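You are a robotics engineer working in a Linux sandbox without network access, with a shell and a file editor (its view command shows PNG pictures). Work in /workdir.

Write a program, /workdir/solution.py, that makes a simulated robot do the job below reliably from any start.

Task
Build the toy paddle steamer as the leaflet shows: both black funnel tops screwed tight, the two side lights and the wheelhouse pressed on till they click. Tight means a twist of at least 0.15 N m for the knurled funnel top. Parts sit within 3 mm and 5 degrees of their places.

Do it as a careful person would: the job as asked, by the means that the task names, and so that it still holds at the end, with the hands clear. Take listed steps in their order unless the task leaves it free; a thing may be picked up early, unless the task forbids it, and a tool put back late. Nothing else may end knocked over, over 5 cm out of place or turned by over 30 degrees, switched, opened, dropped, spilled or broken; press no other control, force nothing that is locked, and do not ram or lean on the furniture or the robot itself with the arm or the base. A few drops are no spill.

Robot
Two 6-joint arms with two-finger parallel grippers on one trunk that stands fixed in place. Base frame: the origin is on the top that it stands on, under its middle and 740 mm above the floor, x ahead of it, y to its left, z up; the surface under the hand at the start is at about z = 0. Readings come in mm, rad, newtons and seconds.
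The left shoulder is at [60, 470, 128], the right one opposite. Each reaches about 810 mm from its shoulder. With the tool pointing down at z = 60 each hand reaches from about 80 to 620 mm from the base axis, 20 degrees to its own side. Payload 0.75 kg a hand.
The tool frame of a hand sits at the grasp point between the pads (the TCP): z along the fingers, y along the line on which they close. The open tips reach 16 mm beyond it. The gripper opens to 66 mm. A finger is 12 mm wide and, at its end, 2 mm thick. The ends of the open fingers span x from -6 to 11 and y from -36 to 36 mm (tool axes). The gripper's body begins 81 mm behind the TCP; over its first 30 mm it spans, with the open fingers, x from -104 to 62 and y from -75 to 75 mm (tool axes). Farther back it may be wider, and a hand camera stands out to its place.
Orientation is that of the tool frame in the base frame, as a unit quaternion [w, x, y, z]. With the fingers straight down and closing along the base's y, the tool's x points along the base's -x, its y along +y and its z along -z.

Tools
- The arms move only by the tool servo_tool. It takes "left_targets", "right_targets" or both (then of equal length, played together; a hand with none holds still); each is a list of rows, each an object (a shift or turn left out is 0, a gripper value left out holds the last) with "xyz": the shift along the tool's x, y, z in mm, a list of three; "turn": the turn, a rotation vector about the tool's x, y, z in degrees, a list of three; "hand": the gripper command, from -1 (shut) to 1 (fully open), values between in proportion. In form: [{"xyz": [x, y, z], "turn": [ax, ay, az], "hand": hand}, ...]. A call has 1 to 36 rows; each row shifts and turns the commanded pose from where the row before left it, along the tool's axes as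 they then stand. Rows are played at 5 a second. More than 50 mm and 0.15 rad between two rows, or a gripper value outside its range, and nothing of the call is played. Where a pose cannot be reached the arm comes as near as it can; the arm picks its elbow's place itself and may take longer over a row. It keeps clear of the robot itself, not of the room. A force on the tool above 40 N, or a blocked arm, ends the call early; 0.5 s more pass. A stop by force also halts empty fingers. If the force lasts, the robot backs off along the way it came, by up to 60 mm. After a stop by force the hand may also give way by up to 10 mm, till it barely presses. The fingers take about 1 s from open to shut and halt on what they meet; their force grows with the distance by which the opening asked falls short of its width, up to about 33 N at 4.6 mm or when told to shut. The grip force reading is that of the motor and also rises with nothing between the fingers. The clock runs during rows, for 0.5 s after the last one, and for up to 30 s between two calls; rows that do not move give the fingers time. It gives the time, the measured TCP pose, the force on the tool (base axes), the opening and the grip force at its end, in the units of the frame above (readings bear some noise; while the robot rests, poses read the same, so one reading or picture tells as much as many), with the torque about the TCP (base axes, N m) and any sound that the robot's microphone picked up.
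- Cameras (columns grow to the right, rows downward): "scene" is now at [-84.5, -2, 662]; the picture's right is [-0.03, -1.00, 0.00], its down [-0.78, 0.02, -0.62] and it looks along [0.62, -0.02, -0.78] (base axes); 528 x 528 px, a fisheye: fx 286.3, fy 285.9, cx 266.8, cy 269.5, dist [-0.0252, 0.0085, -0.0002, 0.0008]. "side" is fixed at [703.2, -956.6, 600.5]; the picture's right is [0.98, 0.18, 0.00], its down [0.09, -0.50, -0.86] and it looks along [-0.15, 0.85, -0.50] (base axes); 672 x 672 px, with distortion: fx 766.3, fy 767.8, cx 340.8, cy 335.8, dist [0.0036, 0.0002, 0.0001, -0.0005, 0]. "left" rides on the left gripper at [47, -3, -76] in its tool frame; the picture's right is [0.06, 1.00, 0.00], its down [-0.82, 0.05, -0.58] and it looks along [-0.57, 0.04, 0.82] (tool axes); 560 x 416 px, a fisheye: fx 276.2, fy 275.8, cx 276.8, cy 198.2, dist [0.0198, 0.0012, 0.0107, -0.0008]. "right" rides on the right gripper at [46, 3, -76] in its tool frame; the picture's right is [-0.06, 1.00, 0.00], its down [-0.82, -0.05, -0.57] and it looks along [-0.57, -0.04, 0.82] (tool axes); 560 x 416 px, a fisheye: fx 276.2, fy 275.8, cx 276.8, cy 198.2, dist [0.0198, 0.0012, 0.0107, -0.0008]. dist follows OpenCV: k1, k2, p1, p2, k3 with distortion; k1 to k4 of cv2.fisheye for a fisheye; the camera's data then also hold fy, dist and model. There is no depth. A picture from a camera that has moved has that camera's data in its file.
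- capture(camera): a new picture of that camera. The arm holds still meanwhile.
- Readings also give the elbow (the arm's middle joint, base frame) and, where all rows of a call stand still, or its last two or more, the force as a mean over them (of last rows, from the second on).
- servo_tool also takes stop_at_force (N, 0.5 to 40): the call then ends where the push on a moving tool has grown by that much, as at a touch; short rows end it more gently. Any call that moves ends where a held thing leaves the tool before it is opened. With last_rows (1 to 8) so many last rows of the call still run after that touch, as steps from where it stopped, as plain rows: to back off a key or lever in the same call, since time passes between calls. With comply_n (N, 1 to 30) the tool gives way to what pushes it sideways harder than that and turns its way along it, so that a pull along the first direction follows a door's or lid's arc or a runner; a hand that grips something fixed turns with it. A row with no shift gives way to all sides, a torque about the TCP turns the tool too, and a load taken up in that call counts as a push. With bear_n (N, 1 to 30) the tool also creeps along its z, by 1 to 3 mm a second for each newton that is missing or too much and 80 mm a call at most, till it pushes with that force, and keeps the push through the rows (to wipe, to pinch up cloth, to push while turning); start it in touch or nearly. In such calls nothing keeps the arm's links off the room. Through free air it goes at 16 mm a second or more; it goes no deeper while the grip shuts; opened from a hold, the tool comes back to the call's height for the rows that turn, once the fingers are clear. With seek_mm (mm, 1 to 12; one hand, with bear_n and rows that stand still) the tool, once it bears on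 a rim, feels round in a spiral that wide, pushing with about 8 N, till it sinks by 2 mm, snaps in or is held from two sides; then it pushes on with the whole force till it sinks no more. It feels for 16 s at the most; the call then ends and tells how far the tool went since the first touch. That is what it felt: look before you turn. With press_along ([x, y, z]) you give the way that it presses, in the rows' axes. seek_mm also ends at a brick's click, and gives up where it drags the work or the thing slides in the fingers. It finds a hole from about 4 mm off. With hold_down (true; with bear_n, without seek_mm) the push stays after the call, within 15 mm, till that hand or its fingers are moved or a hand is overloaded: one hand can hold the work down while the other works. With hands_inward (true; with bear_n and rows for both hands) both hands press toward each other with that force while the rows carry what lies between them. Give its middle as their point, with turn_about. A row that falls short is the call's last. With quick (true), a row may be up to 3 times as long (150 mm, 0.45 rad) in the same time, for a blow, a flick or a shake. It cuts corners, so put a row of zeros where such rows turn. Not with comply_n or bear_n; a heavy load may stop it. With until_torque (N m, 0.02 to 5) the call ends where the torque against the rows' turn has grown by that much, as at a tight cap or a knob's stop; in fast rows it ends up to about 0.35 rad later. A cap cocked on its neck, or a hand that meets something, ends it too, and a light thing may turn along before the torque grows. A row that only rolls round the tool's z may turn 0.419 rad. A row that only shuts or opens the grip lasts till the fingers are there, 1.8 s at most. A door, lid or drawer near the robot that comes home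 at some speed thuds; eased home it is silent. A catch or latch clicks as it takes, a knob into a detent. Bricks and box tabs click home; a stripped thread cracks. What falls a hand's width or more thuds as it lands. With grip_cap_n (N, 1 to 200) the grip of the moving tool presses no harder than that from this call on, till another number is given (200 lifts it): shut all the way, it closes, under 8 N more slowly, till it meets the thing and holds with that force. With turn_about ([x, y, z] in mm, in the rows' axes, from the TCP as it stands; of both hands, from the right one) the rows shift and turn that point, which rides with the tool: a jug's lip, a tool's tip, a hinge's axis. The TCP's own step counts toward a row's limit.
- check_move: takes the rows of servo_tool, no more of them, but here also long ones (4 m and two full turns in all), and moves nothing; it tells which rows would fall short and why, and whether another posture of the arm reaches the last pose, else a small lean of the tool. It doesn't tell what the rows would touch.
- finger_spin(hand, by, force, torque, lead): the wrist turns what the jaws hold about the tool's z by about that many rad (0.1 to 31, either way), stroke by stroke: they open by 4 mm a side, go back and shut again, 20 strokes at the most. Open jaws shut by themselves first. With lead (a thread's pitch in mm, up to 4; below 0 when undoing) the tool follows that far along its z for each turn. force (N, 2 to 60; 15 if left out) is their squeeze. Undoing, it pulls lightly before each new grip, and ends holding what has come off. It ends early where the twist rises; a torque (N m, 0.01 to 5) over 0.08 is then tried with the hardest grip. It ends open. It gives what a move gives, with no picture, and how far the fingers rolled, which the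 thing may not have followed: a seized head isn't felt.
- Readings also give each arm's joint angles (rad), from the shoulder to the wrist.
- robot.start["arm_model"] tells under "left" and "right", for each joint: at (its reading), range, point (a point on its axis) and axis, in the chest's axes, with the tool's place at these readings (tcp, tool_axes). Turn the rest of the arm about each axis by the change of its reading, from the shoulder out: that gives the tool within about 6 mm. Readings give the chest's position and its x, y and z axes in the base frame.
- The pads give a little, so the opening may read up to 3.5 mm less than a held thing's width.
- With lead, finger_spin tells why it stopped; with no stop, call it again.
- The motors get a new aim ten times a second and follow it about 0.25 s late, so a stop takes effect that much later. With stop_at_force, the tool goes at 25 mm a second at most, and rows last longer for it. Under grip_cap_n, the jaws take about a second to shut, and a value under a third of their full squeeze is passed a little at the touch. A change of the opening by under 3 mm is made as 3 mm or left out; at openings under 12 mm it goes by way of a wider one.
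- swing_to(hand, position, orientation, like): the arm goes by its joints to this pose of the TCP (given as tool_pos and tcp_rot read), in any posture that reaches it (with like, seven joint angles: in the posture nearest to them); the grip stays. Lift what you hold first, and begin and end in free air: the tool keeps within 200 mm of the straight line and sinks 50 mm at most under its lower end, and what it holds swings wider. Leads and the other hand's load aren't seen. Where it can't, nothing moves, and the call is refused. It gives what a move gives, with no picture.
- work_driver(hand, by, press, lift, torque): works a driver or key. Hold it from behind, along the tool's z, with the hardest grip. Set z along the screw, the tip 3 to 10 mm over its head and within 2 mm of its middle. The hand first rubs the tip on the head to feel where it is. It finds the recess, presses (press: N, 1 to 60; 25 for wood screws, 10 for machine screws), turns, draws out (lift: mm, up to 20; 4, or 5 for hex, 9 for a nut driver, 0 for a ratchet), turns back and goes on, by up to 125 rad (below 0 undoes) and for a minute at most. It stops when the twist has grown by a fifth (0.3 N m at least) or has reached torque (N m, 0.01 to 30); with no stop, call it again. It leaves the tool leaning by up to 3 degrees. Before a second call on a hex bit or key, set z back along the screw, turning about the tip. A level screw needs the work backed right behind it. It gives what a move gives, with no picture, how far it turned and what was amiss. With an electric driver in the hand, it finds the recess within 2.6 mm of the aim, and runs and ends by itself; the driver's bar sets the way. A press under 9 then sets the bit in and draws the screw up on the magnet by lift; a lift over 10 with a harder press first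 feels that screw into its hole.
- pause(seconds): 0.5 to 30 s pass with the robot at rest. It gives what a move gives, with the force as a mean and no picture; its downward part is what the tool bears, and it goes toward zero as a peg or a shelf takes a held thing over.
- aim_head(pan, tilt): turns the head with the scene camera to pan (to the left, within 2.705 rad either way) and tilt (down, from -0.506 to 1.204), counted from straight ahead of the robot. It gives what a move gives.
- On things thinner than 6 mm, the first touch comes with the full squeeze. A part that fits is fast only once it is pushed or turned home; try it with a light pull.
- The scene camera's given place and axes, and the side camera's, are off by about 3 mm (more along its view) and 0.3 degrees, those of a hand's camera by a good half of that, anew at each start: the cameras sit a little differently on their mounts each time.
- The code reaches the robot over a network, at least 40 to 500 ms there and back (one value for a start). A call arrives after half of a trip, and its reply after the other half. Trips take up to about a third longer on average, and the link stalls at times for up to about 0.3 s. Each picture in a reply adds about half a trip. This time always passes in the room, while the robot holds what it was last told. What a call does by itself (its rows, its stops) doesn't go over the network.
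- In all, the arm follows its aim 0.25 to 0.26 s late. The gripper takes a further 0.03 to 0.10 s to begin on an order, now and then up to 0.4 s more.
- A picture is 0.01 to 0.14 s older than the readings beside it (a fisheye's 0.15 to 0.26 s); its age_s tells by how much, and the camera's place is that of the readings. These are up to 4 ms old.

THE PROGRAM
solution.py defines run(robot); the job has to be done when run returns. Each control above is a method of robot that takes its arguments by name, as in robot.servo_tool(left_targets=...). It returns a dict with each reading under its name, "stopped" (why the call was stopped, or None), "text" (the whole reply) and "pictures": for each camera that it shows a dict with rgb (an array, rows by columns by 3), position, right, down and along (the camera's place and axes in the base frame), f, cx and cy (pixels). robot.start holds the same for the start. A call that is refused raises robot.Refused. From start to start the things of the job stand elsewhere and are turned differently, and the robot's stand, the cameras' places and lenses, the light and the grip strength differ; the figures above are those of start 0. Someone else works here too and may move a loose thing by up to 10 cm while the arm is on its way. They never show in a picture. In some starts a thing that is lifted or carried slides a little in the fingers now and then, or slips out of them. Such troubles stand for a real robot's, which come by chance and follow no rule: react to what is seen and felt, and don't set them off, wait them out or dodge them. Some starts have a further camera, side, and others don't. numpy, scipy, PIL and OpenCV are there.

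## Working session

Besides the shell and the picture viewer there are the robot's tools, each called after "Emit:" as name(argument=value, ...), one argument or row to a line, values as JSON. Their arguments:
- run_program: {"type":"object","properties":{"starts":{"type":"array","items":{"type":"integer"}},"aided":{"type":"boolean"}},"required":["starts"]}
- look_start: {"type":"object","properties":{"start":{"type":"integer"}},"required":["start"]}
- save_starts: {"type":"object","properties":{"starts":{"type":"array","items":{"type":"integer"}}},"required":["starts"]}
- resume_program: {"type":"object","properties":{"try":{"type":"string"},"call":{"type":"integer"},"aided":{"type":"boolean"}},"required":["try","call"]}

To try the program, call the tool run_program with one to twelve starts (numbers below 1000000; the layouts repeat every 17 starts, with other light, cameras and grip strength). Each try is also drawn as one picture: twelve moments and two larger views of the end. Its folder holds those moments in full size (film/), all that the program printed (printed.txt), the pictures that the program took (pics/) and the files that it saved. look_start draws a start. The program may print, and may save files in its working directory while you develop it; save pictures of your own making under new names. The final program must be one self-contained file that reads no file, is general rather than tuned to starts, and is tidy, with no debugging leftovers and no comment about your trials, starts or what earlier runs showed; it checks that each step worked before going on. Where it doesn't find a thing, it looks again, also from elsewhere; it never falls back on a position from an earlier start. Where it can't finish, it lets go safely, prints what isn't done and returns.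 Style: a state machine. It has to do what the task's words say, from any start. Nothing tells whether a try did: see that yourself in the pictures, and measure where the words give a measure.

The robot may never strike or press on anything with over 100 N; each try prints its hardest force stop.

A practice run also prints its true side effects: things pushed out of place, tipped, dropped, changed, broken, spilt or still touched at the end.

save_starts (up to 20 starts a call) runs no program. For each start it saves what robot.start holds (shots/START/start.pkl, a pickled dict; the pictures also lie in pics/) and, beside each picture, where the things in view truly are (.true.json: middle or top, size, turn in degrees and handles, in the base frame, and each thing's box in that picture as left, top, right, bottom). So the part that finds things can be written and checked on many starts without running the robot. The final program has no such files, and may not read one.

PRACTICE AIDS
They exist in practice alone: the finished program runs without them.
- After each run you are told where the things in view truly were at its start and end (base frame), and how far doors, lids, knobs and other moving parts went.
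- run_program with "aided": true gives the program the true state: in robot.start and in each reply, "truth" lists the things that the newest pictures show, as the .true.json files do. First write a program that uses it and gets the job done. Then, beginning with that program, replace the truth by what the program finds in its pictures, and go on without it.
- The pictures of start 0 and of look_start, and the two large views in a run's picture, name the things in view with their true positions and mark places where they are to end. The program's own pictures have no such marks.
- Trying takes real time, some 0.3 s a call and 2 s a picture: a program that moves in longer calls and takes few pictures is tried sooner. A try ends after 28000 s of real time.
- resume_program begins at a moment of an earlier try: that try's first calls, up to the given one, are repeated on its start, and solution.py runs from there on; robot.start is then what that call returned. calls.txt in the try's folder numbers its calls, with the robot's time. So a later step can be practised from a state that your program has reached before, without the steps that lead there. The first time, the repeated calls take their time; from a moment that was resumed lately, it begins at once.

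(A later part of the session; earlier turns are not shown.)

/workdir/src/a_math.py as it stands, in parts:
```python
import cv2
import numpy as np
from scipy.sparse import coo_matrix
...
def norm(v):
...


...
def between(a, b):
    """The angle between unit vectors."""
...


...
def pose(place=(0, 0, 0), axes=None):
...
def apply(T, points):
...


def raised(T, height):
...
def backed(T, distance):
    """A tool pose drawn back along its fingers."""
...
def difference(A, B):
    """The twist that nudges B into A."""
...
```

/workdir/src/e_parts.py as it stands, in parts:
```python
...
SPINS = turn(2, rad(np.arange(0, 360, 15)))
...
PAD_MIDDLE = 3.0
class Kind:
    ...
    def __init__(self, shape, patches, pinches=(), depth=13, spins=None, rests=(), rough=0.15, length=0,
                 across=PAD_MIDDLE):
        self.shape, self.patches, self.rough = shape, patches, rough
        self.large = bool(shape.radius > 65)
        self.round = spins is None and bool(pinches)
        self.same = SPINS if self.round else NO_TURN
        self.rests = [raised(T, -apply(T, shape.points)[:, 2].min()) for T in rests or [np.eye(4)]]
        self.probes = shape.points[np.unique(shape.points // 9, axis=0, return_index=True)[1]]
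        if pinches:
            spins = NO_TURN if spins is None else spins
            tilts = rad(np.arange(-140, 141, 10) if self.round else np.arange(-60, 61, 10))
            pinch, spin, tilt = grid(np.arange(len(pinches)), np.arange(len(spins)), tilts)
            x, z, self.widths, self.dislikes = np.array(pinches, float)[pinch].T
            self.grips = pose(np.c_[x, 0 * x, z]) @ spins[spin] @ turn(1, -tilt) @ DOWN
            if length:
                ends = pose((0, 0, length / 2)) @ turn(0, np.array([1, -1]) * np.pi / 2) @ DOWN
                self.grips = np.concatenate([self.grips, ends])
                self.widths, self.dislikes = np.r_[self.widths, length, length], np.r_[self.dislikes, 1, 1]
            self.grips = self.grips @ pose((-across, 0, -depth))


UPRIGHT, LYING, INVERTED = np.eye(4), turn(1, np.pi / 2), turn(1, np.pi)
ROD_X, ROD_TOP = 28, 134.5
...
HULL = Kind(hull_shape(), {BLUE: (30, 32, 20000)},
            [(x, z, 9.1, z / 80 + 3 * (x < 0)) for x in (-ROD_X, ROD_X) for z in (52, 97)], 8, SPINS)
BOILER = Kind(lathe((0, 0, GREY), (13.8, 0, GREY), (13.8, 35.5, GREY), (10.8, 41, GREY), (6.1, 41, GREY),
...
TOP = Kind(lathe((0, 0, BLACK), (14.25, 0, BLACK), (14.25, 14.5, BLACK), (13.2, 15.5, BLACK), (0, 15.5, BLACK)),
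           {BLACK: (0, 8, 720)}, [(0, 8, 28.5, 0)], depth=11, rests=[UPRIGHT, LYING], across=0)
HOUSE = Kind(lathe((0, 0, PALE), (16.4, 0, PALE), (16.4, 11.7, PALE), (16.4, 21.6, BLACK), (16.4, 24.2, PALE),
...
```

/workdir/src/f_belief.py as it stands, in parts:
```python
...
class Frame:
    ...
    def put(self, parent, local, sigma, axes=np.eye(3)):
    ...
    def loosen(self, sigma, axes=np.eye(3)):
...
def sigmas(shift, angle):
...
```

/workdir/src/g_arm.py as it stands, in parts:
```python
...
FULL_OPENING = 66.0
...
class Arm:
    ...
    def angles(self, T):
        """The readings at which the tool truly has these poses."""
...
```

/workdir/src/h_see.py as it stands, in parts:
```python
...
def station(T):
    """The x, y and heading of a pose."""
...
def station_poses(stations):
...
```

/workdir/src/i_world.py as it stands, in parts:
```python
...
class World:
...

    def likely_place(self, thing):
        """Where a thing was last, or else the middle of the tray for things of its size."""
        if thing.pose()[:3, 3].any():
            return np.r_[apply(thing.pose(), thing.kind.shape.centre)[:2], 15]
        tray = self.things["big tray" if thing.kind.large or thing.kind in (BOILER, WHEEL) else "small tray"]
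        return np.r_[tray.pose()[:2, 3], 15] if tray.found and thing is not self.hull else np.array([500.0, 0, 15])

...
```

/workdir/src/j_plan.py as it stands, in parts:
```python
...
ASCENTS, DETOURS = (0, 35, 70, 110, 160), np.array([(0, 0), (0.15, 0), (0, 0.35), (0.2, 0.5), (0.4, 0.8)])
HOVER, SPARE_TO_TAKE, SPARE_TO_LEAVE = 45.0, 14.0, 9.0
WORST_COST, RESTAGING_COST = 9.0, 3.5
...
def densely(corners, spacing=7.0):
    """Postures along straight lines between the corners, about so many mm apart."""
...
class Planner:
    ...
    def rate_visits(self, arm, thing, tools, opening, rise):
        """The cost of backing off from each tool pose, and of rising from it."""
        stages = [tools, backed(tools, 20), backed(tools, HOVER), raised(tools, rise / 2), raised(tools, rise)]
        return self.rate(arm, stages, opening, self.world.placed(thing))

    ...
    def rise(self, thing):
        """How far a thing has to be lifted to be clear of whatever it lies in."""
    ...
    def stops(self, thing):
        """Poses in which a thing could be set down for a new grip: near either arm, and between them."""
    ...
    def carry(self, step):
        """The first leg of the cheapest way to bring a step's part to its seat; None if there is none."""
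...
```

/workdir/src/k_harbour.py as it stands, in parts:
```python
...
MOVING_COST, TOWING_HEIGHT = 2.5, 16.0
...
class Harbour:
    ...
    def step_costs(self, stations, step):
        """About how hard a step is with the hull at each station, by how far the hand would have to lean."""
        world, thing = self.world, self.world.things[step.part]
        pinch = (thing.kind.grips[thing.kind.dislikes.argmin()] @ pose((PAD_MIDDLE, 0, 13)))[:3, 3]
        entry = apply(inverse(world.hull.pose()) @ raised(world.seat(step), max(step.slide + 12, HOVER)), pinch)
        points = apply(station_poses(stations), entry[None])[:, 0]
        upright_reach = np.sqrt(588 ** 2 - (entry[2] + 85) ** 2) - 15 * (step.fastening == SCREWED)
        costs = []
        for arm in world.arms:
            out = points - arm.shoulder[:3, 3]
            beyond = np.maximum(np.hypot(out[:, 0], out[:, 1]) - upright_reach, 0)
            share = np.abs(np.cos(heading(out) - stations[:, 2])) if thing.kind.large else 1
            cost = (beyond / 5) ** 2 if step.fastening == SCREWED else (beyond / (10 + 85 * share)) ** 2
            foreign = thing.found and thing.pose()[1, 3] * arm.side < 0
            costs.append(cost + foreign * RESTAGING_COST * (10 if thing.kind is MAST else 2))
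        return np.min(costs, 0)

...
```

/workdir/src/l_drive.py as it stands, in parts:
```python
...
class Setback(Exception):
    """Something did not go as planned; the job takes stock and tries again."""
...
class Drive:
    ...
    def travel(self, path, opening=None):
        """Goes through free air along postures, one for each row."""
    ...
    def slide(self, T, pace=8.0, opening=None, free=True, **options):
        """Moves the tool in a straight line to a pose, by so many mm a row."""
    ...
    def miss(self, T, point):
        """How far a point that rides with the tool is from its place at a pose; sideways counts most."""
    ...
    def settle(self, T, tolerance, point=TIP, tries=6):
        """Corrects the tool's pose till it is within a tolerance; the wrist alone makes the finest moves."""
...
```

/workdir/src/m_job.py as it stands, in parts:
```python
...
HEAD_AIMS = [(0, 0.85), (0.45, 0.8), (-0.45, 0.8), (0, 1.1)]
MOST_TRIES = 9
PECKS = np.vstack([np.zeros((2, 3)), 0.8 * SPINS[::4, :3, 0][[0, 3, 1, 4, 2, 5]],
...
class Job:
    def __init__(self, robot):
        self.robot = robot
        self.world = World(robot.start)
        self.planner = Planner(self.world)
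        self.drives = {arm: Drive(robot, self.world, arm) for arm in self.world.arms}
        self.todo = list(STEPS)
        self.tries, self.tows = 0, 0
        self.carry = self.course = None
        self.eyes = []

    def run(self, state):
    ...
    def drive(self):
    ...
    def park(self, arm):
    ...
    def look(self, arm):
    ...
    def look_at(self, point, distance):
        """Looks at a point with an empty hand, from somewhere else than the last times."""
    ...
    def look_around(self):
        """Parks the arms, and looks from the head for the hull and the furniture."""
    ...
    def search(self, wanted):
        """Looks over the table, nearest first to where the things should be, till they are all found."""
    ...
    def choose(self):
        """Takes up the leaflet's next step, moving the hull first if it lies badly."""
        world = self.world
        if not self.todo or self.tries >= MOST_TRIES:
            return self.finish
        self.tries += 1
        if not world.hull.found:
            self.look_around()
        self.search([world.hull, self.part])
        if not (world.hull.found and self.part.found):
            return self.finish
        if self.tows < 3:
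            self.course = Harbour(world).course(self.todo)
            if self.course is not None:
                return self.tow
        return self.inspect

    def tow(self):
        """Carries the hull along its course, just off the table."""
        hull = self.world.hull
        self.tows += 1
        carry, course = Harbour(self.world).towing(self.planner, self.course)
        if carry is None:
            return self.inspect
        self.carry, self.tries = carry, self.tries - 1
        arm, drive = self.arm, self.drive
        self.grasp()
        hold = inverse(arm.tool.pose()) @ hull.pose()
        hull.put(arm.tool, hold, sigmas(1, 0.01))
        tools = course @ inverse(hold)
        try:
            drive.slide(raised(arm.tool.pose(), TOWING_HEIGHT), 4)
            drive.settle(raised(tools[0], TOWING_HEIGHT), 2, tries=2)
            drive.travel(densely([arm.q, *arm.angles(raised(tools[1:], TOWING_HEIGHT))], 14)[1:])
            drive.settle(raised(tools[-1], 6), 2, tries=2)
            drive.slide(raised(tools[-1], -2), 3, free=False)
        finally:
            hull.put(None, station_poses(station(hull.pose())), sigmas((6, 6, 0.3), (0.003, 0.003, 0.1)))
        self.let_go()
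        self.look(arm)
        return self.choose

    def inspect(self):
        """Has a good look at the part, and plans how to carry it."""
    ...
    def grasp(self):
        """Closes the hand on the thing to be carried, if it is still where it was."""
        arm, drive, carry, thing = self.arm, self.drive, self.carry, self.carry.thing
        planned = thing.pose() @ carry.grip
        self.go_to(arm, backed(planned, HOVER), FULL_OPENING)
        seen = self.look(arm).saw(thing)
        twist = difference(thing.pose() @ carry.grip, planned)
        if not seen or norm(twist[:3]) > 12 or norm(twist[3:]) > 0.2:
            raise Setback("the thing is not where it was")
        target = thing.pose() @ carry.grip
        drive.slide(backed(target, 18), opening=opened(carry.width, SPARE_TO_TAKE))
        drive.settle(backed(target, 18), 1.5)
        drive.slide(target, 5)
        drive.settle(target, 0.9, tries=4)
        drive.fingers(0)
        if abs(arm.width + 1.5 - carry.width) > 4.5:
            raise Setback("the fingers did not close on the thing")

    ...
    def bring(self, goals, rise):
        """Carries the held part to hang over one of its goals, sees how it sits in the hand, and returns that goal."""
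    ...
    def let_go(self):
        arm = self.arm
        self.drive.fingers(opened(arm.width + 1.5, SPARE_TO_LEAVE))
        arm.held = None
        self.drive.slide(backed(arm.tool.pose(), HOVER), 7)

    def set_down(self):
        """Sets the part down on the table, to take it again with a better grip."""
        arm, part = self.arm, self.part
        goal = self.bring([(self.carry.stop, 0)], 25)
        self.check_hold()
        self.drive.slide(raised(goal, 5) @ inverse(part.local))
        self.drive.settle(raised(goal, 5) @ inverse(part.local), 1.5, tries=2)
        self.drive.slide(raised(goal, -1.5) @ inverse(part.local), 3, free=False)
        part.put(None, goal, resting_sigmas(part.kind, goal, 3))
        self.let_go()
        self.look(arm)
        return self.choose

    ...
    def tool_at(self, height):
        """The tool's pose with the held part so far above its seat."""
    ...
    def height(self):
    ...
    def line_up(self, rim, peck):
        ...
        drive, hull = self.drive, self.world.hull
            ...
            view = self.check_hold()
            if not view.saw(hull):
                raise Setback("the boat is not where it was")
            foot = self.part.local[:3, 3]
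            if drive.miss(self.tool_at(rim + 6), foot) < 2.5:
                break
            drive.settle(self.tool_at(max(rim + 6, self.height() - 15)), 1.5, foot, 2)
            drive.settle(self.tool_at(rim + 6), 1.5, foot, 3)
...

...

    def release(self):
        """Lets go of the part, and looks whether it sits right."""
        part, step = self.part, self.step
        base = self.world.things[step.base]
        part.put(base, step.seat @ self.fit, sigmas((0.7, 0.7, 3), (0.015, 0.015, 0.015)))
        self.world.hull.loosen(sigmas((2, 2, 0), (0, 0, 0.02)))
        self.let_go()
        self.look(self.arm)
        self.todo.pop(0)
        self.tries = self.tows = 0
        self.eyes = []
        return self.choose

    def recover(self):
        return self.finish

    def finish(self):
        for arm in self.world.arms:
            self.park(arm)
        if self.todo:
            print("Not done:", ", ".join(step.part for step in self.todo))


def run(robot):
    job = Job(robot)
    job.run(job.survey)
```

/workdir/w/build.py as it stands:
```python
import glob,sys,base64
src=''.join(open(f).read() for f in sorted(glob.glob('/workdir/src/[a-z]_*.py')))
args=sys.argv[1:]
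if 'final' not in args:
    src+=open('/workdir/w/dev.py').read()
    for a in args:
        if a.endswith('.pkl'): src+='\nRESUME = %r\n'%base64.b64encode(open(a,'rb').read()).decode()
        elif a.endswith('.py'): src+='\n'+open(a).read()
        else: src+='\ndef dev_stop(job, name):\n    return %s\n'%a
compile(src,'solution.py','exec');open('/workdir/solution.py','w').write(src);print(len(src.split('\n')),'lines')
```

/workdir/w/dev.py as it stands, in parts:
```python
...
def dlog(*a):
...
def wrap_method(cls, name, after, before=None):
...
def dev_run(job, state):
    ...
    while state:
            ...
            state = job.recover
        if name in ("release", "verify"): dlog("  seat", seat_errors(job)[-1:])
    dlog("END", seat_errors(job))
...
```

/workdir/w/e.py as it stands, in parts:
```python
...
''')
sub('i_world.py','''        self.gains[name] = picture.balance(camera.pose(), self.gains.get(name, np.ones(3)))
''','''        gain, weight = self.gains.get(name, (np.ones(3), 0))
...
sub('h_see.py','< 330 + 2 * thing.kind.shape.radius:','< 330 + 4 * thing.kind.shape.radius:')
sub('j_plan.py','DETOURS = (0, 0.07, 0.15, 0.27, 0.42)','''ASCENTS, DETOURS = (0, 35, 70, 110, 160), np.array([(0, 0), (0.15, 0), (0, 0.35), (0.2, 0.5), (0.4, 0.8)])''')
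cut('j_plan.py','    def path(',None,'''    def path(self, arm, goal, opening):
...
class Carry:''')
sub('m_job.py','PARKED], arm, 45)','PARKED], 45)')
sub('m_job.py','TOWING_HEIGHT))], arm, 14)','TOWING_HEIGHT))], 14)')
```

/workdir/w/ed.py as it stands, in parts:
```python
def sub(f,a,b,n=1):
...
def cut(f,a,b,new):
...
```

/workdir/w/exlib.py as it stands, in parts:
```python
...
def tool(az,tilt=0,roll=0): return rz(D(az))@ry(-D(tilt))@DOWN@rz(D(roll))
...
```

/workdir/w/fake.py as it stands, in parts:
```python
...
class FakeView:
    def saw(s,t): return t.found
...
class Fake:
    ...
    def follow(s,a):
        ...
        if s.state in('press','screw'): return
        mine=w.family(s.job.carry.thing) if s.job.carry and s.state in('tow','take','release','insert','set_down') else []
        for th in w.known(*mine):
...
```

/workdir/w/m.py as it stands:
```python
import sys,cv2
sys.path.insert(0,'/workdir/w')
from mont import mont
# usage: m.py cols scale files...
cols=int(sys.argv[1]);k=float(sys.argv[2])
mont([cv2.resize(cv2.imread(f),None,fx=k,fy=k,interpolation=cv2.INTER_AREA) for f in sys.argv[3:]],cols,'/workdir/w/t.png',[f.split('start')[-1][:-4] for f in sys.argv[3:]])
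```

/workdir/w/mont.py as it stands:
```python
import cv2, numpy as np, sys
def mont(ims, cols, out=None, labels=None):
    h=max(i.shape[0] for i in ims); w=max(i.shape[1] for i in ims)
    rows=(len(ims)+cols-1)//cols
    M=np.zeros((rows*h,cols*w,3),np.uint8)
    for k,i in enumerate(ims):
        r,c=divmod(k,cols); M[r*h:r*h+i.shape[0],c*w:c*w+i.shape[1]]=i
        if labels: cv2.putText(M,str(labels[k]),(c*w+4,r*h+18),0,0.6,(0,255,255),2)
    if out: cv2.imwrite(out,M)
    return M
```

```bash
cd /workdir/w; export OPENBLAS_NUM_THREADS=1; python - <<'E'
from ed import *
# rod-top pinch for towing with the funnels on; per-kind hover
sub('e_parts.py','''            [(x, z, 9.1, z / 80 + 3 * (x < 0)) for x in (-ROD_X, ROD_X) for z in (52, 97)], 8, SPINS)''',
'''            [(x, z, 9.1, z / 80 + 3 * (x < 0)) for x in (-ROD_X, ROD_X) for z in (52, 97, 132.5)], 8, SPINS)''')
sub('e_parts.py','''                 across=PAD_MIDDLE):
        self.shape, self.patches, self.rough = shape, patches, rough''','''                 across=PAD_MIDDLE, hover=45.0):
        self.shape, self.patches, self.rough, self.hover = shape, patches, rough, hover''')
sub('e_parts.py','rests=[UPRIGHT, LYING], across=0)','rests=[UPRIGHT, LYING], across=0, hover=30)')
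sub('j_plan.py','HOVER, SPARE_TO_TAKE, SPARE_TO_LEAVE = 45.0, 14.0, 9.0','SPARE_TO_TAKE, SPARE_TO_LEAVE = 14.0, 9.0')
sub('j_plan.py','backed(tools, HOVER), raised(tools, rise / 2)','backed(tools, thing.kind.hover), raised(tools, rise / 2)')
sub('k_harbour.py','max(step.slide + 12, HOVER)), pinch)','max(step.slide + 12, HULL.hover)), pinch)')
sub('k_harbour.py','backed(tools, HOVER)','backed(tools, HULL.hover)')
sub('m_job.py','backed(planned, HOVER)','backed(planned, thing.kind.hover)')
sub('m_job.py','backed(arm.tool.pose(), HOVER), 7)','backed(arm.tool.pose(), self.carry.thing.kind.hover), 7)')
sub('m_job.py','MOST_TRIES = 9','MOST_TRIES, MOST_SETBACKS = 10, 40')
sub('m_job.py','self.tries, self.tows = 0, 0','self.tries = self.tows = self.setbacks = 0')
sub('m_job.py','''        self.search([world.hull, self.part])
''','''        self.search([world.hull, self.part])
''')
cut('m_job.py','''        try:
            drive.slide(raised(arm.tool.pose(), TOWING_HEIGHT), 4)''','''        self.let_go()
        self.look(arm)
        return self.choose

    def inspect''','''        try:
            drive.slide(raised(arm.tool.pose(), TOWING_HEIGHT), 4)
            drive.settle(raised(tools[0], TOWING_HEIGHT), 2, tries=2)
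            drive.travel(densely([arm.q, *arm.angles(raised(tools[1:], TOWING_HEIGHT))], 14)[1:])
            drive.settle(raised(tools[-1], 6), 2, tries=2)
        finally:
            lowered = raised(arm.tool.pose(), -2 - hull.pose()[2, 3])
            hull.put(None, station_poses(station(hull.pose())), sigmas((6, 6, 0.3), (0.003, 0.003, 0.1)))
            drive.slide(lowered, 3, free=False)
''')
sub('m_job.py','''        goal = self.bring([(self.carry.stop, 0)], 25)
''','''        stops = [(stop, RESTAGING_COST) for stop in self.planner.stops(part)]
        goal = self.bring(stops + [(self.carry.stop, 0)] * (self.carry.stop is not None), 25)
''')
sub('m_job.py','''            if not view.saw(hull):
                raise Setback("the boat is not where it was")
            foot = self.part.local[:3, 3]
''','''            foot = self.part.local[:3, 3]
            if not view.saw(hull) or drive.miss(self.tool_at(self.height()), foot) > 25:
                raise Setback("the boat is not where it was")
''')
cut('m_job.py','    def release(self):','def run(robot):','''    def release(self):
        """Lets go of the part at its seat."""
        step = self.step
        self.part.put(self.world.things[step.base], step.seat @ self.fit, sigmas((1, 1, 3), 0.025))
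        self.world.hull.loosen(sigmas((2, 2, 0), (0, 0, 0.02)))
        self.let_go()
        return self.verify

    def verify(self):
        """Looks whether the part sits right; if it does not, it counts as a loose thing again."""
        world, part, step = self.world, self.part, self.step
        view = self.look(self.arm)
        for _ in range(3):
            if view and view.saw(part) and view.saw(world.hull) and world.seated(step):
                part.put(part.parent, step.seat @ self.fit, sigmas((0.4, 0.4, 0.3), 0.004))
                self.todo.pop(0)
                self.tries = self.tows = 0
                self.eyes = []
                return self.choose
            part.loosen(sigmas((1, 1, 3), 0.03))
            view = self.look_at(apply(part.pose(), part.kind.shape.centre), 110 + 0.5 * part.kind.shape.radius)
        part.put(None, part.pose(), sigmas(2, 0.03))
        part.found = bool(view and view.saw(part))
        return self.choose

    def recover(self):
        """Gets the hand clear after a setback; a part that it still holds is tried again, or else set down."""
        self.setbacks += 1
        if self.setbacks > MOST_SETBACKS:
            return self.finish
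        if self.carry is None:
            return self.choose
        world, arm, part = self.world, self.arm, self.arm.held
        if part and arm.width < self.carry.width - 6:
            part.put(None, part.pose(), 0)
            part.found, arm.held = False, None
        if arm.held is None:
            if arm.width < FULL_OPENING - 1:
                self.let_go()
            return self.choose
        self.tries += 1
        self.drive.slide(raised(arm.tool.pose(), self.planner.rise(part)), 5)
        if not self.look(arm).saw(world.hull):
            self.look_around()
        return self.insert if self.carry.stop is None and self.tries % 3 and world.hull.found else self.set_down

    def finish(self):
        """Sets down what is still held, takes the hands away, and tells what is left undone."""
        if self.carry and self.arm.held:
            with suppress(Setback):
                self.set_down()
        for arm in self.world.arms:
            with suppress(Setback):
                self.park(arm)
        if self.todo:
            print("Not done:", ", ".join(step.part for step in self.todo))


''')
sub('a_math.py','import cv2\n','from contextlib import suppress\n\nimport cv2\n')
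sub('i_world.py','''    def likely_place(''','''    def seated(self, step):
        """Whether a step's part is where it belongs."""
        thing, seat = self.things[step.part], self.seat(step)
        twists = [difference(thing.pose(), seat @ same) for same in thing.kind.same]
        axis = min(between(thing.pose()[:3, 2], (seat @ same)[:3, 2]) for same in thing.kind.same)
        return norm(twists[0][:3]) < 2.2 and axis < 0.07 and min(norm(twist[3:]) for twist in twists) < 0.16

    def likely_place(''')
E
sed -i 's/if name in ("release", "verify"): dlog("  seat", seat_errors(job)\[-1:\])/pass/' dev.py
cat >> dev.py <<'E'
def say_seat(w, out, pre, step):
    th, seat = w.things[step.part], w.seat(step)
    dlog("  seated", out, w.hull.pose()[:3, :3].T @ (th.pose()[:3, 3] - seat[:3, 3]), round(float(np.degrees(between(th.pose()[:3, 2], seat[:3, 2]))), 1))
wrap_method(World, "seated", say_seat)
E
sed -i "s/'insert','set_down') else/'insert','set_down','recover') else/" fake.py
python fake.py 010_start3 010_start0 010_start6 2>&1 | tail
```

```text
010_start3 t 699 looks 88 cpu 26 T boiR1 padR2 s greR4 redL1 decR3 cabR1 rooR1 T afuL1 ffuL0 T atoL1 ftoL1 wheL1 saiL2 capL1 lifL2 masL1 
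Not done: sailor, captain, life ring, mast
010_start0 t 847 looks 116 cpu 35 T boiR1 padR1 greL1 redL4 decR3 cabR1 rooR1 T afuL3 ffuL2 s s atoR1 T s ftoL1 wheL1 
Not done: fore top, wheelhouse, sailor, captain, life ring, mast
010_start6 t 520 looks 63 cpu 56 T boiR1 padR2 greL5 redL5 decR3 cabR2 rooR1 T afuL1 ffuL1 T atoL1 
```

```bash
cd /workdir/w; python build.py 'name=="screw" or job.setbacks>=6'
```

```text
2373 lines
```

Emit:
run_program(
  starts=[1,2,3,4,5],
)

```text
start 1: the program ran to its end; ended at 405 s after 255 calls; force stops 0; side effects: ps wheel is still touched; picture: runs/011_start1/film.png
truly, at the start (base frame, mm): steamer hull middle [524.0, -70.0, 68.0], turned -157.0 degrees; toy boiler middle [537.0, -270.0, 25.0], turned 90.0 degrees; paddle wheel middle [632.0, -272.0, 27.0], turned 90.0 degrees; steamer deck middle [363.0, -365.0, 24.0], turned -62.0 degrees; steamer cabin middle [632.0, -393.0, 21.0], turned -76.0 degrees; cabin roof middle [537.0, -393.0, 21.0], turned 90.0 degrees; steamer funnel middle [457.0, 287.0, 24.0], turned -179.0 degrees; steamer funnel middle [374.0, 185.0, 20.0], turned -7.0 degrees; life ring middle [602.0, 356.0, 9.0], turned -40.0 degrees; flag mast middle [458.0, 357.0, 54.0], turned 90.0 degrees; toy captain middle [593.0, 255.0, 23.0], turned 121.0 degrees; toy sailor middle [562.0, 295.0, 23.0], turned 134.0 degrees; knurled funnel top middle [435.0, 156.0, 8.0], turned 50.0 degrees; knurled funnel top middle [657.0, 246.0, 12.0], turned 103.0 degrees; red side light middle [590.0, 180.0, 8.0], turned 100.0 degrees; green side light middle [481.0, 233.0, 12.0], turned 135.0 degrees
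truly, at the end (base frame, mm): steamer hull middle [371.0, -37.0, 68.0], turned 89.0 degrees; toy boiler middle [371.0, -51.0, 41.0], turned 137.0 degrees; paddle wheel middle [366.0, -180.0, 68.0], turned 90.0 degrees; steamer deck middle [363.0, -365.0, 24.0], turned -62.0 degrees; steamer cabin middle [632.0, -393.0, 21.0], turned -76.0 degrees; cabin roof middle [537.0, -393.0, 21.0], turned 90.0 degrees; steamer funnel middle [457.0, 287.0, 24.0], turned -179.0 degrees; steamer funnel middle [374.0, 185.0, 20.0], turned -7.0 degrees; life ring middle [602.0, 356.0, 9.0], turned -40.0 degrees; flag mast middle [458.0, 357.0, 54.0], turned 90.0 degrees; toy captain middle [593.0, 255.0, 23.0], turned 121.0 degrees; toy sailor middle [562.0, 295.0, 23.0], turned 134.0 degrees; knurled funnel top middle [435.0, 156.0, 8.0], turned 50.0 degrees; knurled funnel top middle [657.0, 246.0, 12.0], turned 103.0 degrees; red side light middle [590.0, 180.0, 8.0], turned 100.0 degrees; green side light middle [481.0, 233.0, 12.0], turned 135.0 degrees
setback 111 insert paddle wheel the boat is not where it was
setback 131 insert paddle wheel the boat is not where it was
setback 189 take paddle wheel the thing is not where it was
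setback 212 insert paddle wheel the boat is not where it was
setback 231 insert paddle wheel the boat is not where it was
setback 252 insert paddle wheel the boat is not where it was
t 404 calls 255 pics 53 real 1027 left 15

start 2: the program ran to its end; ended at 270 s after 120 calls; force stops 0; side effects: ps boiler is still touched; picture: runs/011_start2/film.png
truly, at the start (base frame, mm): steamer hull middle [510.0, -86.0, 68.0], turned -8.0 degrees; toy boiler middle [542.0, -380.0, 25.0], turned 94.0 degrees; paddle wheel middle [637.0, -375.0, 27.0], turned 94.0 degrees; steamer deck middle [449.0, -501.0, 27.0], turned 96.0 degrees; steamer cabin middle [647.0, -506.0, 21.0], turned 94.0 degrees; cabin roof middle [552.0, -503.0, 21.0], turned 94.0 degrees; steamer funnel middle [353.0, 83.0, 20.0], turned 141.0 degrees; steamer funnel middle [437.0, 190.0, 24.0], turned 77.0 degrees; life ring middle [521.0, 251.0, 9.0], turned 163.0 degrees; flag mast middle [458.0, 257.0, 54.0], turned 90.0 degrees; toy captain middle [601.0, 190.0, 23.0], turned -131.0 degrees; toy sailor middle [581.0, 257.0, 23.0], turned 90.0 degrees; knurled funnel top middle [464.0, 118.0, 12.0], turned -141.0 degrees; knurled funnel top middle [657.0, 80.0, 8.0], turned -56.0 degrees; red side light middle [567.0, 125.0, 12.0], turned -172.0 degrees; green side light middle [533.0, 126.0, 12.0], turned 169.0 degrees
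truly, at the end (base frame, mm): steamer hull middle [387.0, -60.0, 68.0], turned 88.0 degrees; toy boiler middle [544.0, -376.0, 204.0], turned 94.0 degrees; paddle wheel middle [637.0, -375.0, 27.0], turned 94.0 degrees; steamer deck middle [449.0, -501.0, 27.0], turned 96.0 degrees; steamer cabin middle [647.0, -506.0, 21.0], turned 94.0 degrees; cabin roof middle [552.0, -503.0, 21.0], turned 94.0 degrees; steamer funnel middle [353.0, 83.0, 20.0], turned 141.0 degrees; steamer funnel middle [437.0, 190.0, 24.0], turned 77.0 degrees; life ring middle [521.0, 251.0, 9.0], turned 163.0 degrees; flag mast middle [458.0, 257.0, 54.0], turned 90.0 degrees; toy captain middle [601.0, 190.0, 23.0], turned -131.0 degrees; toy sailor middle [581.0, 257.0, 23.0], turned 90.0 degrees; knurled funnel top middle [464.0, 118.0, 12.0], turned -141.0 degrees; knurled funnel top middle [657.0, 80.0, 8.0], turned -56.0 degrees; red side light middle [567.0, 125.0, 12.0], turned -172.0 degrees; green side light middle [533.0, 126.0, 12.0], turned 169.0 degrees
setback 102 set_down boiler no free path
setback 105 set_down boiler no free path
setback 108 set_down boiler no free path
setback 111 set_down boiler no free path
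setback 114 set_down boiler no free path
setback 117 set_down boiler no free path
t 269 calls 120 pics 28 real 576 left 16

start 3: the program ran to its end; ended at 419 s after 274 calls; force stops 0; side effects: none; picture: runs/011_start3/film.png
truly, at the start (base frame, mm): steamer hull middle [528.0, -37.0, 68.0], turned -169.0 degrees; toy boiler middle [547.0, -259.0, 25.0], turned 88.0 degrees; paddle wheel middle [642.0, -265.0, 27.0], turned 88.0 degrees; steamer deck middle [368.0, -374.0, 24.0], turned -129.0 degrees; steamer cabin middle [637.0, -396.0, 21.0], turned 88.0 degrees; cabin roof middle [552.0, -438.0, 22.0], turned 100.0 degrees; steamer funnel middle [441.0, 250.0, 24.0], turned 58.0 degrees; steamer funnel middle [342.0, 197.0, 20.0], turned 151.0 degrees; life ring middle [642.0, 357.0, 9.0], turned 90.0 degrees; flag mast middle [458.0, 357.0, 54.0], turned 90.0 degrees; toy captain middle [566.0, 219.0, 23.0], turned -103.0 degrees; toy sailor middle [533.0, 362.0, 23.0], turned -101.0 degrees; knurled funnel top middle [498.0, 215.0, 12.0], turned 131.0 degrees; knurled funnel top middle [519.0, 295.0, 12.0], turned 90.0 degrees; red side light middle [642.0, 233.0, 16.0], turned 90.0 degrees; green side light middle [592.0, 175.0, 8.0], turned -138.0 degrees
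truly, at the end (base frame, mm): steamer hull middle [351.0, -19.0, 68.0], turned 83.0 degrees; toy boiler middle [350.0, -34.0, 41.0], turned 128.0 degrees; paddle wheel middle [336.0, -160.0, 29.0], turned 83.0 degrees; steamer deck middle [368.0, -374.0, 24.0], turned -129.0 degrees; steamer cabin middle [637.0, -396.0, 21.0], turned 88.0 degrees; cabin roof middle [552.0, -438.0, 22.0], turned 100.0 degrees; steamer funnel middle [441.0, 250.0, 24.0], turned 58.0 degrees; steamer funnel middle [342.0, 197.0, 20.0], turned 151.0 degrees; life ring middle [642.0, 357.0, 9.0], turned 90.0 degrees; flag mast middle [458.0, 357.0, 54.0], turned 90.0 degrees; toy captain middle [566.0, 219.0, 23.0], turned -103.0 degrees; toy sailor middle [533.0, 362.0, 23.0], turned -101.0 degrees; knurled funnel top middle [498.0, 215.0, 12.0], turned 131.0 degrees; knurled funnel top middle [519.0, 295.0, 12.0], turned 90.0 degrees; red side light middle [642.0, 233.0, 16.0], turned 90.0 degrees; green side light middle [592.0, 175.0, 8.0], turned -138.0 degrees
setback 115 insert paddle wheel the boat is not where it was
setback 132 insert paddle wheel the boat is not where it was
setback 180 insert paddle wheel the boat is not where it was
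setback 204 insert paddle wheel the boat is not where it was
setback 266 take paddle wheel the thing is not where it was
setback 274 take paddle wheel the thing is not where it was
t 418 calls 274 pics 53 real 1087 left 15

start 4: the program ran to its end; ended at 765 s after 588 calls; force stops 0; side effects: ps green lamp is still touched; picture: runs/011_start4/film.png
truly, at the start (base frame, mm): steamer hull middle [530.0, -45.0, 68.0], turned -43.0 degrees; toy boiler middle [537.0, -270.0, 25.0], turned 90.0 degrees; paddle wheel middle [632.0, -272.0, 27.0], turned 90.0 degrees; steamer deck middle [373.0, -397.0, 23.0], turned 100.0 degrees; steamer cabin middle [632.0, -404.0, 21.0], turned 90.0 degrees; cabin roof middle [537.0, -393.0, 21.0], turned 90.0 degrees; steamer funnel middle [355.0, 210.0, 20.0], turned 153.0 degrees; steamer funnel middle [458.0, 223.0, 24.0], turned -18.0 degrees; life ring middle [642.0, 357.0, 9.0], turned 90.0 degrees; flag mast middle [458.0, 357.0, 54.0], turned 90.0 degrees; toy captain middle [571.0, 286.0, 23.0], turned -130.0 degrees; toy sailor middle [580.0, 178.0, 19.0], turned 154.0 degrees; knurled funnel top middle [508.0, 248.0, 12.0], turned 57.0 degrees; knurled funnel top middle [620.0, 310.0, 12.0], turned 171.0 degrees; red side light middle [504.0, 185.0, 8.0], turned -171.0 degrees; green side light middle [612.0, 271.0, 12.0], turned -95.0 degrees
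truly, at the end (base frame, mm): steamer hull middle [365.0, -4.0, 68.0], turned 84.0 degrees; toy boiler middle [364.0, -18.0, 41.0], turned 127.0 degrees; paddle wheel middle [351.0, -146.0, 29.0], turned 84.0 degrees; steamer deck middle [373.0, -397.0, 23.0], turned 100.0 degrees; steamer cabin middle [632.0, -404.0, 21.0], turned 90.0 degrees; cabin roof middle [537.0, -393.0, 21.0], turned 90.0 degrees; steamer funnel middle [355.0, 210.0, 20.0], turned 153.0 degrees; steamer funnel middle [458.0, 223.0, 24.0], turned -18.0 degrees; life ring middle [642.0, 357.0, 9.0], turned 90.0 degrees; flag mast middle [458.0, 357.0, 54.0], turned 90.0 degrees; toy captain middle [571.0, 286.0, 23.0], turned -130.0 degrees; toy sailor middle [580.0, 178.0, 19.0], turned 154.0 degrees; knurled funnel top middle [508.0, 248.0, 12.0], turned 57.0 degrees; knurled funnel top middle [620.0, 310.0, 12.0], turned 171.0 degrees; red side light middle [504.0, 185.0, 8.0], turned -171.0 degrees; green side light middle [414.0, 32.0, 81.0], turned 84.0 degrees
setback 114 insert paddle wheel the boat is not where it was
setback 129 insert paddle wheel the boat is not where it was
setback 169 insert paddle wheel the boat is not where it was
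setback 226 take green light the thing is not where it was
setback 425 insert green light the part does not go in
setback 585 insert green light the part does not go in
t 765 calls 588 pics 100 real 2920 left 14

start 5: the program ran to its end; ended at 483 s after 323 calls; force stops 0; side effects: none; picture: runs/011_start5/film.png
truly, at the start (base frame, mm): steamer hull middle [600.0, -97.0, 68.0], turned -68.0 degrees; toy boiler middle [534.0, -374.0, 25.0], turned 93.0 degrees; paddle wheel middle [629.0, -370.0, 27.0], turned 93.0 degrees; steamer deck middle [373.0, -488.0, 22.0], turned -82.0 degrees; steamer cabin middle [637.0, -502.0, 21.0], turned 93.0 degrees; cabin roof middle [542.0, -497.0, 21.0], turned 93.0 degrees; steamer funnel middle [409.0, 69.0, 20.0], turned 47.0 degrees; steamer funnel middle [458.0, 156.0, 24.0], turned -30.0 degrees; life ring middle [589.0, 263.0, 9.0], turned 15.0 degrees; flag mast middle [458.0, 257.0, 54.0], turned 90.0 degrees; toy captain middle [666.0, 177.0, 23.0], turned 170.0 degrees; toy sailor middle [562.0, 191.0, 23.0], turned -161.0 degrees; knurled funnel top middle [564.0, 127.0, 12.0], turned -89.0 degrees; knurled funnel top middle [519.0, 195.0, 12.0], turned 90.0 degrees; red side light middle [526.0, 144.0, 12.0], turned -150.0 degrees; green side light middle [643.0, 97.0, 17.0], turned 135.0 degrees
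truly, at the end (base frame, mm): steamer hull middle [378.0, -58.0, 68.0], turned 101.0 degrees; toy boiler middle [381.0, -73.0, 41.0], turned 166.0 degrees; paddle wheel middle [404.0, -199.0, 29.0], turned 101.0 degrees; steamer deck middle [373.0, -488.0, 22.0], turned -82.0 degrees; steamer cabin middle [637.0, -502.0, 21.0], turned 93.0 degrees; cabin roof middle [542.0, -497.0, 21.0], turned 93.0 degrees; steamer funnel middle [409.0, 69.0, 20.0], turned 47.0 degrees; steamer funnel middle [458.0, 156.0, 24.0], turned -30.0 degrees; life ring middle [589.0, 263.0, 9.0], turned 15.0 degrees; flag mast middle [458.0, 257.0, 54.0], turned 90.0 degrees; toy captain middle [666.0, 177.0, 23.0], turned 170.0 degrees; toy sailor middle [562.0, 191.0, 23.0], turned -161.0 degrees; knurled funnel top middle [564.0, 127.0, 12.0], turned -89.0 degrees; knurled funnel top middle [519.0, 195.0, 12.0], turned 90.0 degrees; red side light middle [526.0, 144.0, 12.0], turned -150.0 degrees; green side light middle [643.0, 97.0, 17.0], turned 135.0 degrees
setback 174 insert paddle wheel the boat is not where it was
setback 199 insert paddle wheel the boat is not where it was
Not done: green light, red light, deck, cabin, roof, aft funnel, fore funnel, aft top, fore top, wheelhouse, sailor, captain, life ring, mast
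t 483 calls 323 pics 62 real 1243 left 14
```

```bash
cd /workdir/w; export OPENBLAS_NUM_THREADS=1; python cmp.py 011; sed -n '/^.*INSERT paddle/,$p' ../runs/011_start1/dev.txt | cut -c1-200 | head -70
```

```text
1_start1 boiler:[-3.  5. -1.] green light:[-6.  6. -0.] red light:[-5.  9. -1.] aft funnel:[-5.  5. -0.] fore funnel:[-5.  5. -0.] aft top:[-5.  5. -0.] fore top:[-101.   56.    6.] sailor:[-5.  6. -0.] captain:[-5.  5. -0.] life ring:[-5.  6. -1.] mast:[-5. -4.  0.]
1_start2 mast:[  5. -11.  -0.]
1_start3 mast:[10. -0. 19.]
1_start4 mast:[  1. -10.  -0.]
1_start5 boiler:[ 7.  3. -0.] paddle wheel:[7. 4. 0.] deck:[ 7.  3. -1.] cabin:[ 6.  4. -0.] roof:[ 6.  3. -1.] green light:[ 7.  1. -9.]
[105 191] INSERT paddle wheel try 1
[106 195]     travel r 19 at [ 367. -178.   78.] q [ 85  22 181 -21  93  92] off [ 0.3 -0.4  3.3] bias [ 3 -3 -3 -1  3  1]
[108 197]   look v022 right hull:0.41 paddlew:0.67 deck:0.68 boiler:0.79 bigtray:0.48
[109 198]     slide r by [ -0.7   0.7 -12.1] off [-0.2  0.7  2.5] ang 7 F [0.1 0.5 3.3]
[109 198]     settled 1.5 in 1 off [-0.2  0.7  2.5] ang 7
[109 198]     settled 1.5 in 0 off [-0.2  0.7  2.5] ang 7
[111 200]   hunt hull False [365.8 -48.7   1.6]
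[111 200]   look v023 right hull:0.28! paddlew:0.69 deck:0.68 boiler:0.79 bigtray:0.52
[111 200] SETBACK the boat is not where it was
[111 200] RECOVER paddle wheel try 1
[112 204]     slide r by [-0. -0. 25.] off [-1.5 -0.2 -1.8] ang 5 F [ 1.2  0.9 -5.5]
[114 206]   look v024 right hull:0.44 paddlew:0.68 deck:0.65 boiler:0.81 bigtray:0.59
[114 206] INSERT paddle wheel try 2
[115 208]     travel r 5 at [ 367. -178.   74.] q [ 76  14 197   3  67  71] off [0.3 0.2 0.8] bias [ 1 -3 -1  0 -3  0]
[117 209]   look v025 right hull:0.49 paddlew:0.64 deck:0.48 boiler:0.71 afttop:0.39! bigtray:0.47
[118 211]     slide r by [-0.5  0.1 -9.4] off [-0.5 -1.5  2.4] ang 8 F [0.2 0.7 3. ]
[118 211]     settled 1.5 in 1 off [-0.6 -1.6  2.4] ang 8
[119 212]     settled 1.5 in 1 off [-0.4 -0.4  1.8] ang 11
[121 213]   look v026 right hull:0.47 paddlew:0.59 deck:0.63 boiler:0.73 afttop:0.41! bigtray:0.54
[122 215]     slide r by [ 0.4  0.7 -4.6] off [-0.5 -0.1 -0.5] ang 4 F [-2.5 -0.9  2.7]
[123 216]     settled 0.5 in 1 off [ 0.1 -0.4 -1.4] ang 4
[124 217]     slide r by [-0.  -0.  -6.1] off [ 1.2  0.9 -0. ] ang 1 F [-0.5  0.5  2.4] touch
[125 218]     slide r by [ -1.3  -0.5 -11.4] off [1.4 0.9 0.5] ang 3 F [0.8 0.1 2.4] touch
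[126 220]     slide r by [ -1.4  -0.9 -11.3] off [1.2 2.2 1. ] ang 9 F [-0.1 -0.1  6.9] touch
[127 221]     slide r by [-1.2 -2.2 -4.8] off [2.2 3.1 4.3] ang 12 F [-1.2 -3.1  9. ] touch
[128 222]     push 5 moved [-0.1 -0.  -0.2] F [-1.6 -1.5  8.1]
[128 222]   lower from 29.6 to 0.0 False h 2.5 xy [2. 3.]
[129 223]     slide r by [-0. -0.  6.] off [ 0.4  0.9 -2.1] ang 9 F [-0.2 -0.7 -6.9] touch
[131 224]   hunt hull False [366.  -48.7   1.6]
[131 224]   look v027 right hull:0.27! paddlew:0.53 deck:0.49 boiler:0.39! bigtray:0.57
[131 224] SETBACK the boat is not where it was
[131 224] RECOVER paddle wheel try 2
[132 230]     slide r by [-0. -0. 35.] off [-0.3  0.7 -1.8] ang 5 F [ 0.4  1.7 -5.3]
[134 231]   look v028 right hull:0.50 paddlew:0.65 deck:0.56 boiler:0.71 afttop:0.34! bigtray:0.43
[134 231] SET_DOWN paddle wheel try 3
[135 236]     travel r 19 at [ 552. -561.   52.] q [-19  44 157  -1  88 -23] off [-0.3 -0.4  0.4] bias [ 2 -1 -3 -2 -3  2]
[137 238]   look v029 right paddlew:0.60 roof:0.69 bigtray:0.47
[138 240]     slide r by [ -0.7   0.7 -20. ] off [ 1.6 -2.6  0.3] ang 8 F [ 0.3 -0.3  4.3]
[139 241]     settled 1.5 in 1 off [ 0.1 -0.2 -1. ] ang 11
[140 242]     slide r by [-0.1  0.2 -5.5] off [2.9 0.1 2. ] ang 7 F [ 3.9 -1.9  8.7] touch
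[141 243]     fingers 56.1 -> 56.6
[142 245]     slide r by [-8.9 -0.2 44.1] off [ 2.8 -0.7  0.7] ang 10 F [ 5.3 -1.7 -3.6]
[144 247]   look v030 right paddlew:0.52 cabin:0.83 roof:0.66 bigtray:0.50
[144 247] CHOOSE paddle wheel try 3
[144 247]   course None cost now 2.2 0.0s
[144 247] INSPECT paddle wheel try 4
[145 249]     travel r 4 at [ 548. -561.  175.] q [-17  47 108  -6 152  -2] off [-3.7 -0.8 -0.2] bias [ 4  2 -7  2  5  1]
[147 250]   look v031 right roof:0.67 cabin:0.81 paddlew:0.62 bigtray:0.37
[147 250]   plan paddle wheel right cost 0.8 lean 1 griptilt 90 w 46.0 at [ 554. -560.   26.] stop None 0.4s
[147 250] TAKE paddle wheel try 4
[148 253]     travel r 4 at [ 557. -562.   72.] q [-17  57 125  -6 127 -19] off [ 1.5 -1.8  0.7] bias [ 5  0 -2  2  3  1]
[150 254]   look v032 right paddlew:0.46 roof:0.67 bigtray:0.51
[151 256]     slide r by [ -2.    2.  -27.4] off [ 0.6  0.9 -0.5] ang 3 F [ 1.3 -0.9  3.5]
[151 256]     settled 1.5 in 0 off [ 0.6  0.9 -0.5] ang 3
[152 258]     slide r by [ -0.9  -0.9 -17.5] off [ 0.  -0.2 -0.3] ang 3 F [0.7 0.2 3.9]
[152 258]     settled 0.9 in 0 off [ 0.  -0.2 -0.3] ang 3
[153 260]     fingers 0.0 -> 44.9
[154 261]     slide r by [-0. -0. 25.] off [ 0.5 -0.1 -2.4] ang 9 F [ 1.2 -0.6 -4.7]
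[154 261] INSERT paddle wheel try 4
[155 266]     travel r 19 at [ 368. -176.   74.] q [ 69  22 185  20  86  53] off [-0.3 -1.1  3.6] bias [ 5 -3  3  1 -2  4]
[157 267]   look v033 right hull:0.47 paddlew:0.65 deck:0.52 boiler:0.66 bigtray:0.59
[158 269]     slide r by [ -0.2   0.9 -10.8] off [-1.7 -0.4  0.2] ang 7 F [0.4 1.3 2.7]
[159 270]     settled 1.5 in 2 off [-0.8 -1.1 -2.4] ang 1
[159 270]     settled 1.5 in 0 off [-0.8 -1.1 -2.4] ang 1
[161 271]   look v034 right hull:0.46 paddlew:0.63 deck:0.50 boiler:0.62 bigtray:0.50
[162 272]     slide r by [ 0.8  1.3 -0.9] off [-0.3 -0.6 -0.3] ang 3 F [-5.  -5.   1.6]
[163 274]     settled 0.5 in 1 off [-0.1  0.1  0.2] ang 4
[164 275]     slide r by [-0.  -0.  -7.7] off [ 0.2  0.9 -0.3] ang 4 F [0.5 0.6 4.1] touch
[165 276]     slide r by [ -0.1  -1.  -11.7] off [-0.1  0.   0.3] ang 6 F [0.3 1.6 3.1] touch
[166 278]     slide r by [  0.1  -0.  -11.4] off [0.  0.1 1.4] ang 9 F [1.  1.4 5.9] touch
```

```bash
cd /workdir/w; python m.py 2 0.8 ../runs/011_start1/v023.jpg ../runs/011_start1/v027.jpg ../runs/011_start1/v025.jpg ../runs/011_start4/v025.jpg
```

```text
(no output)
```

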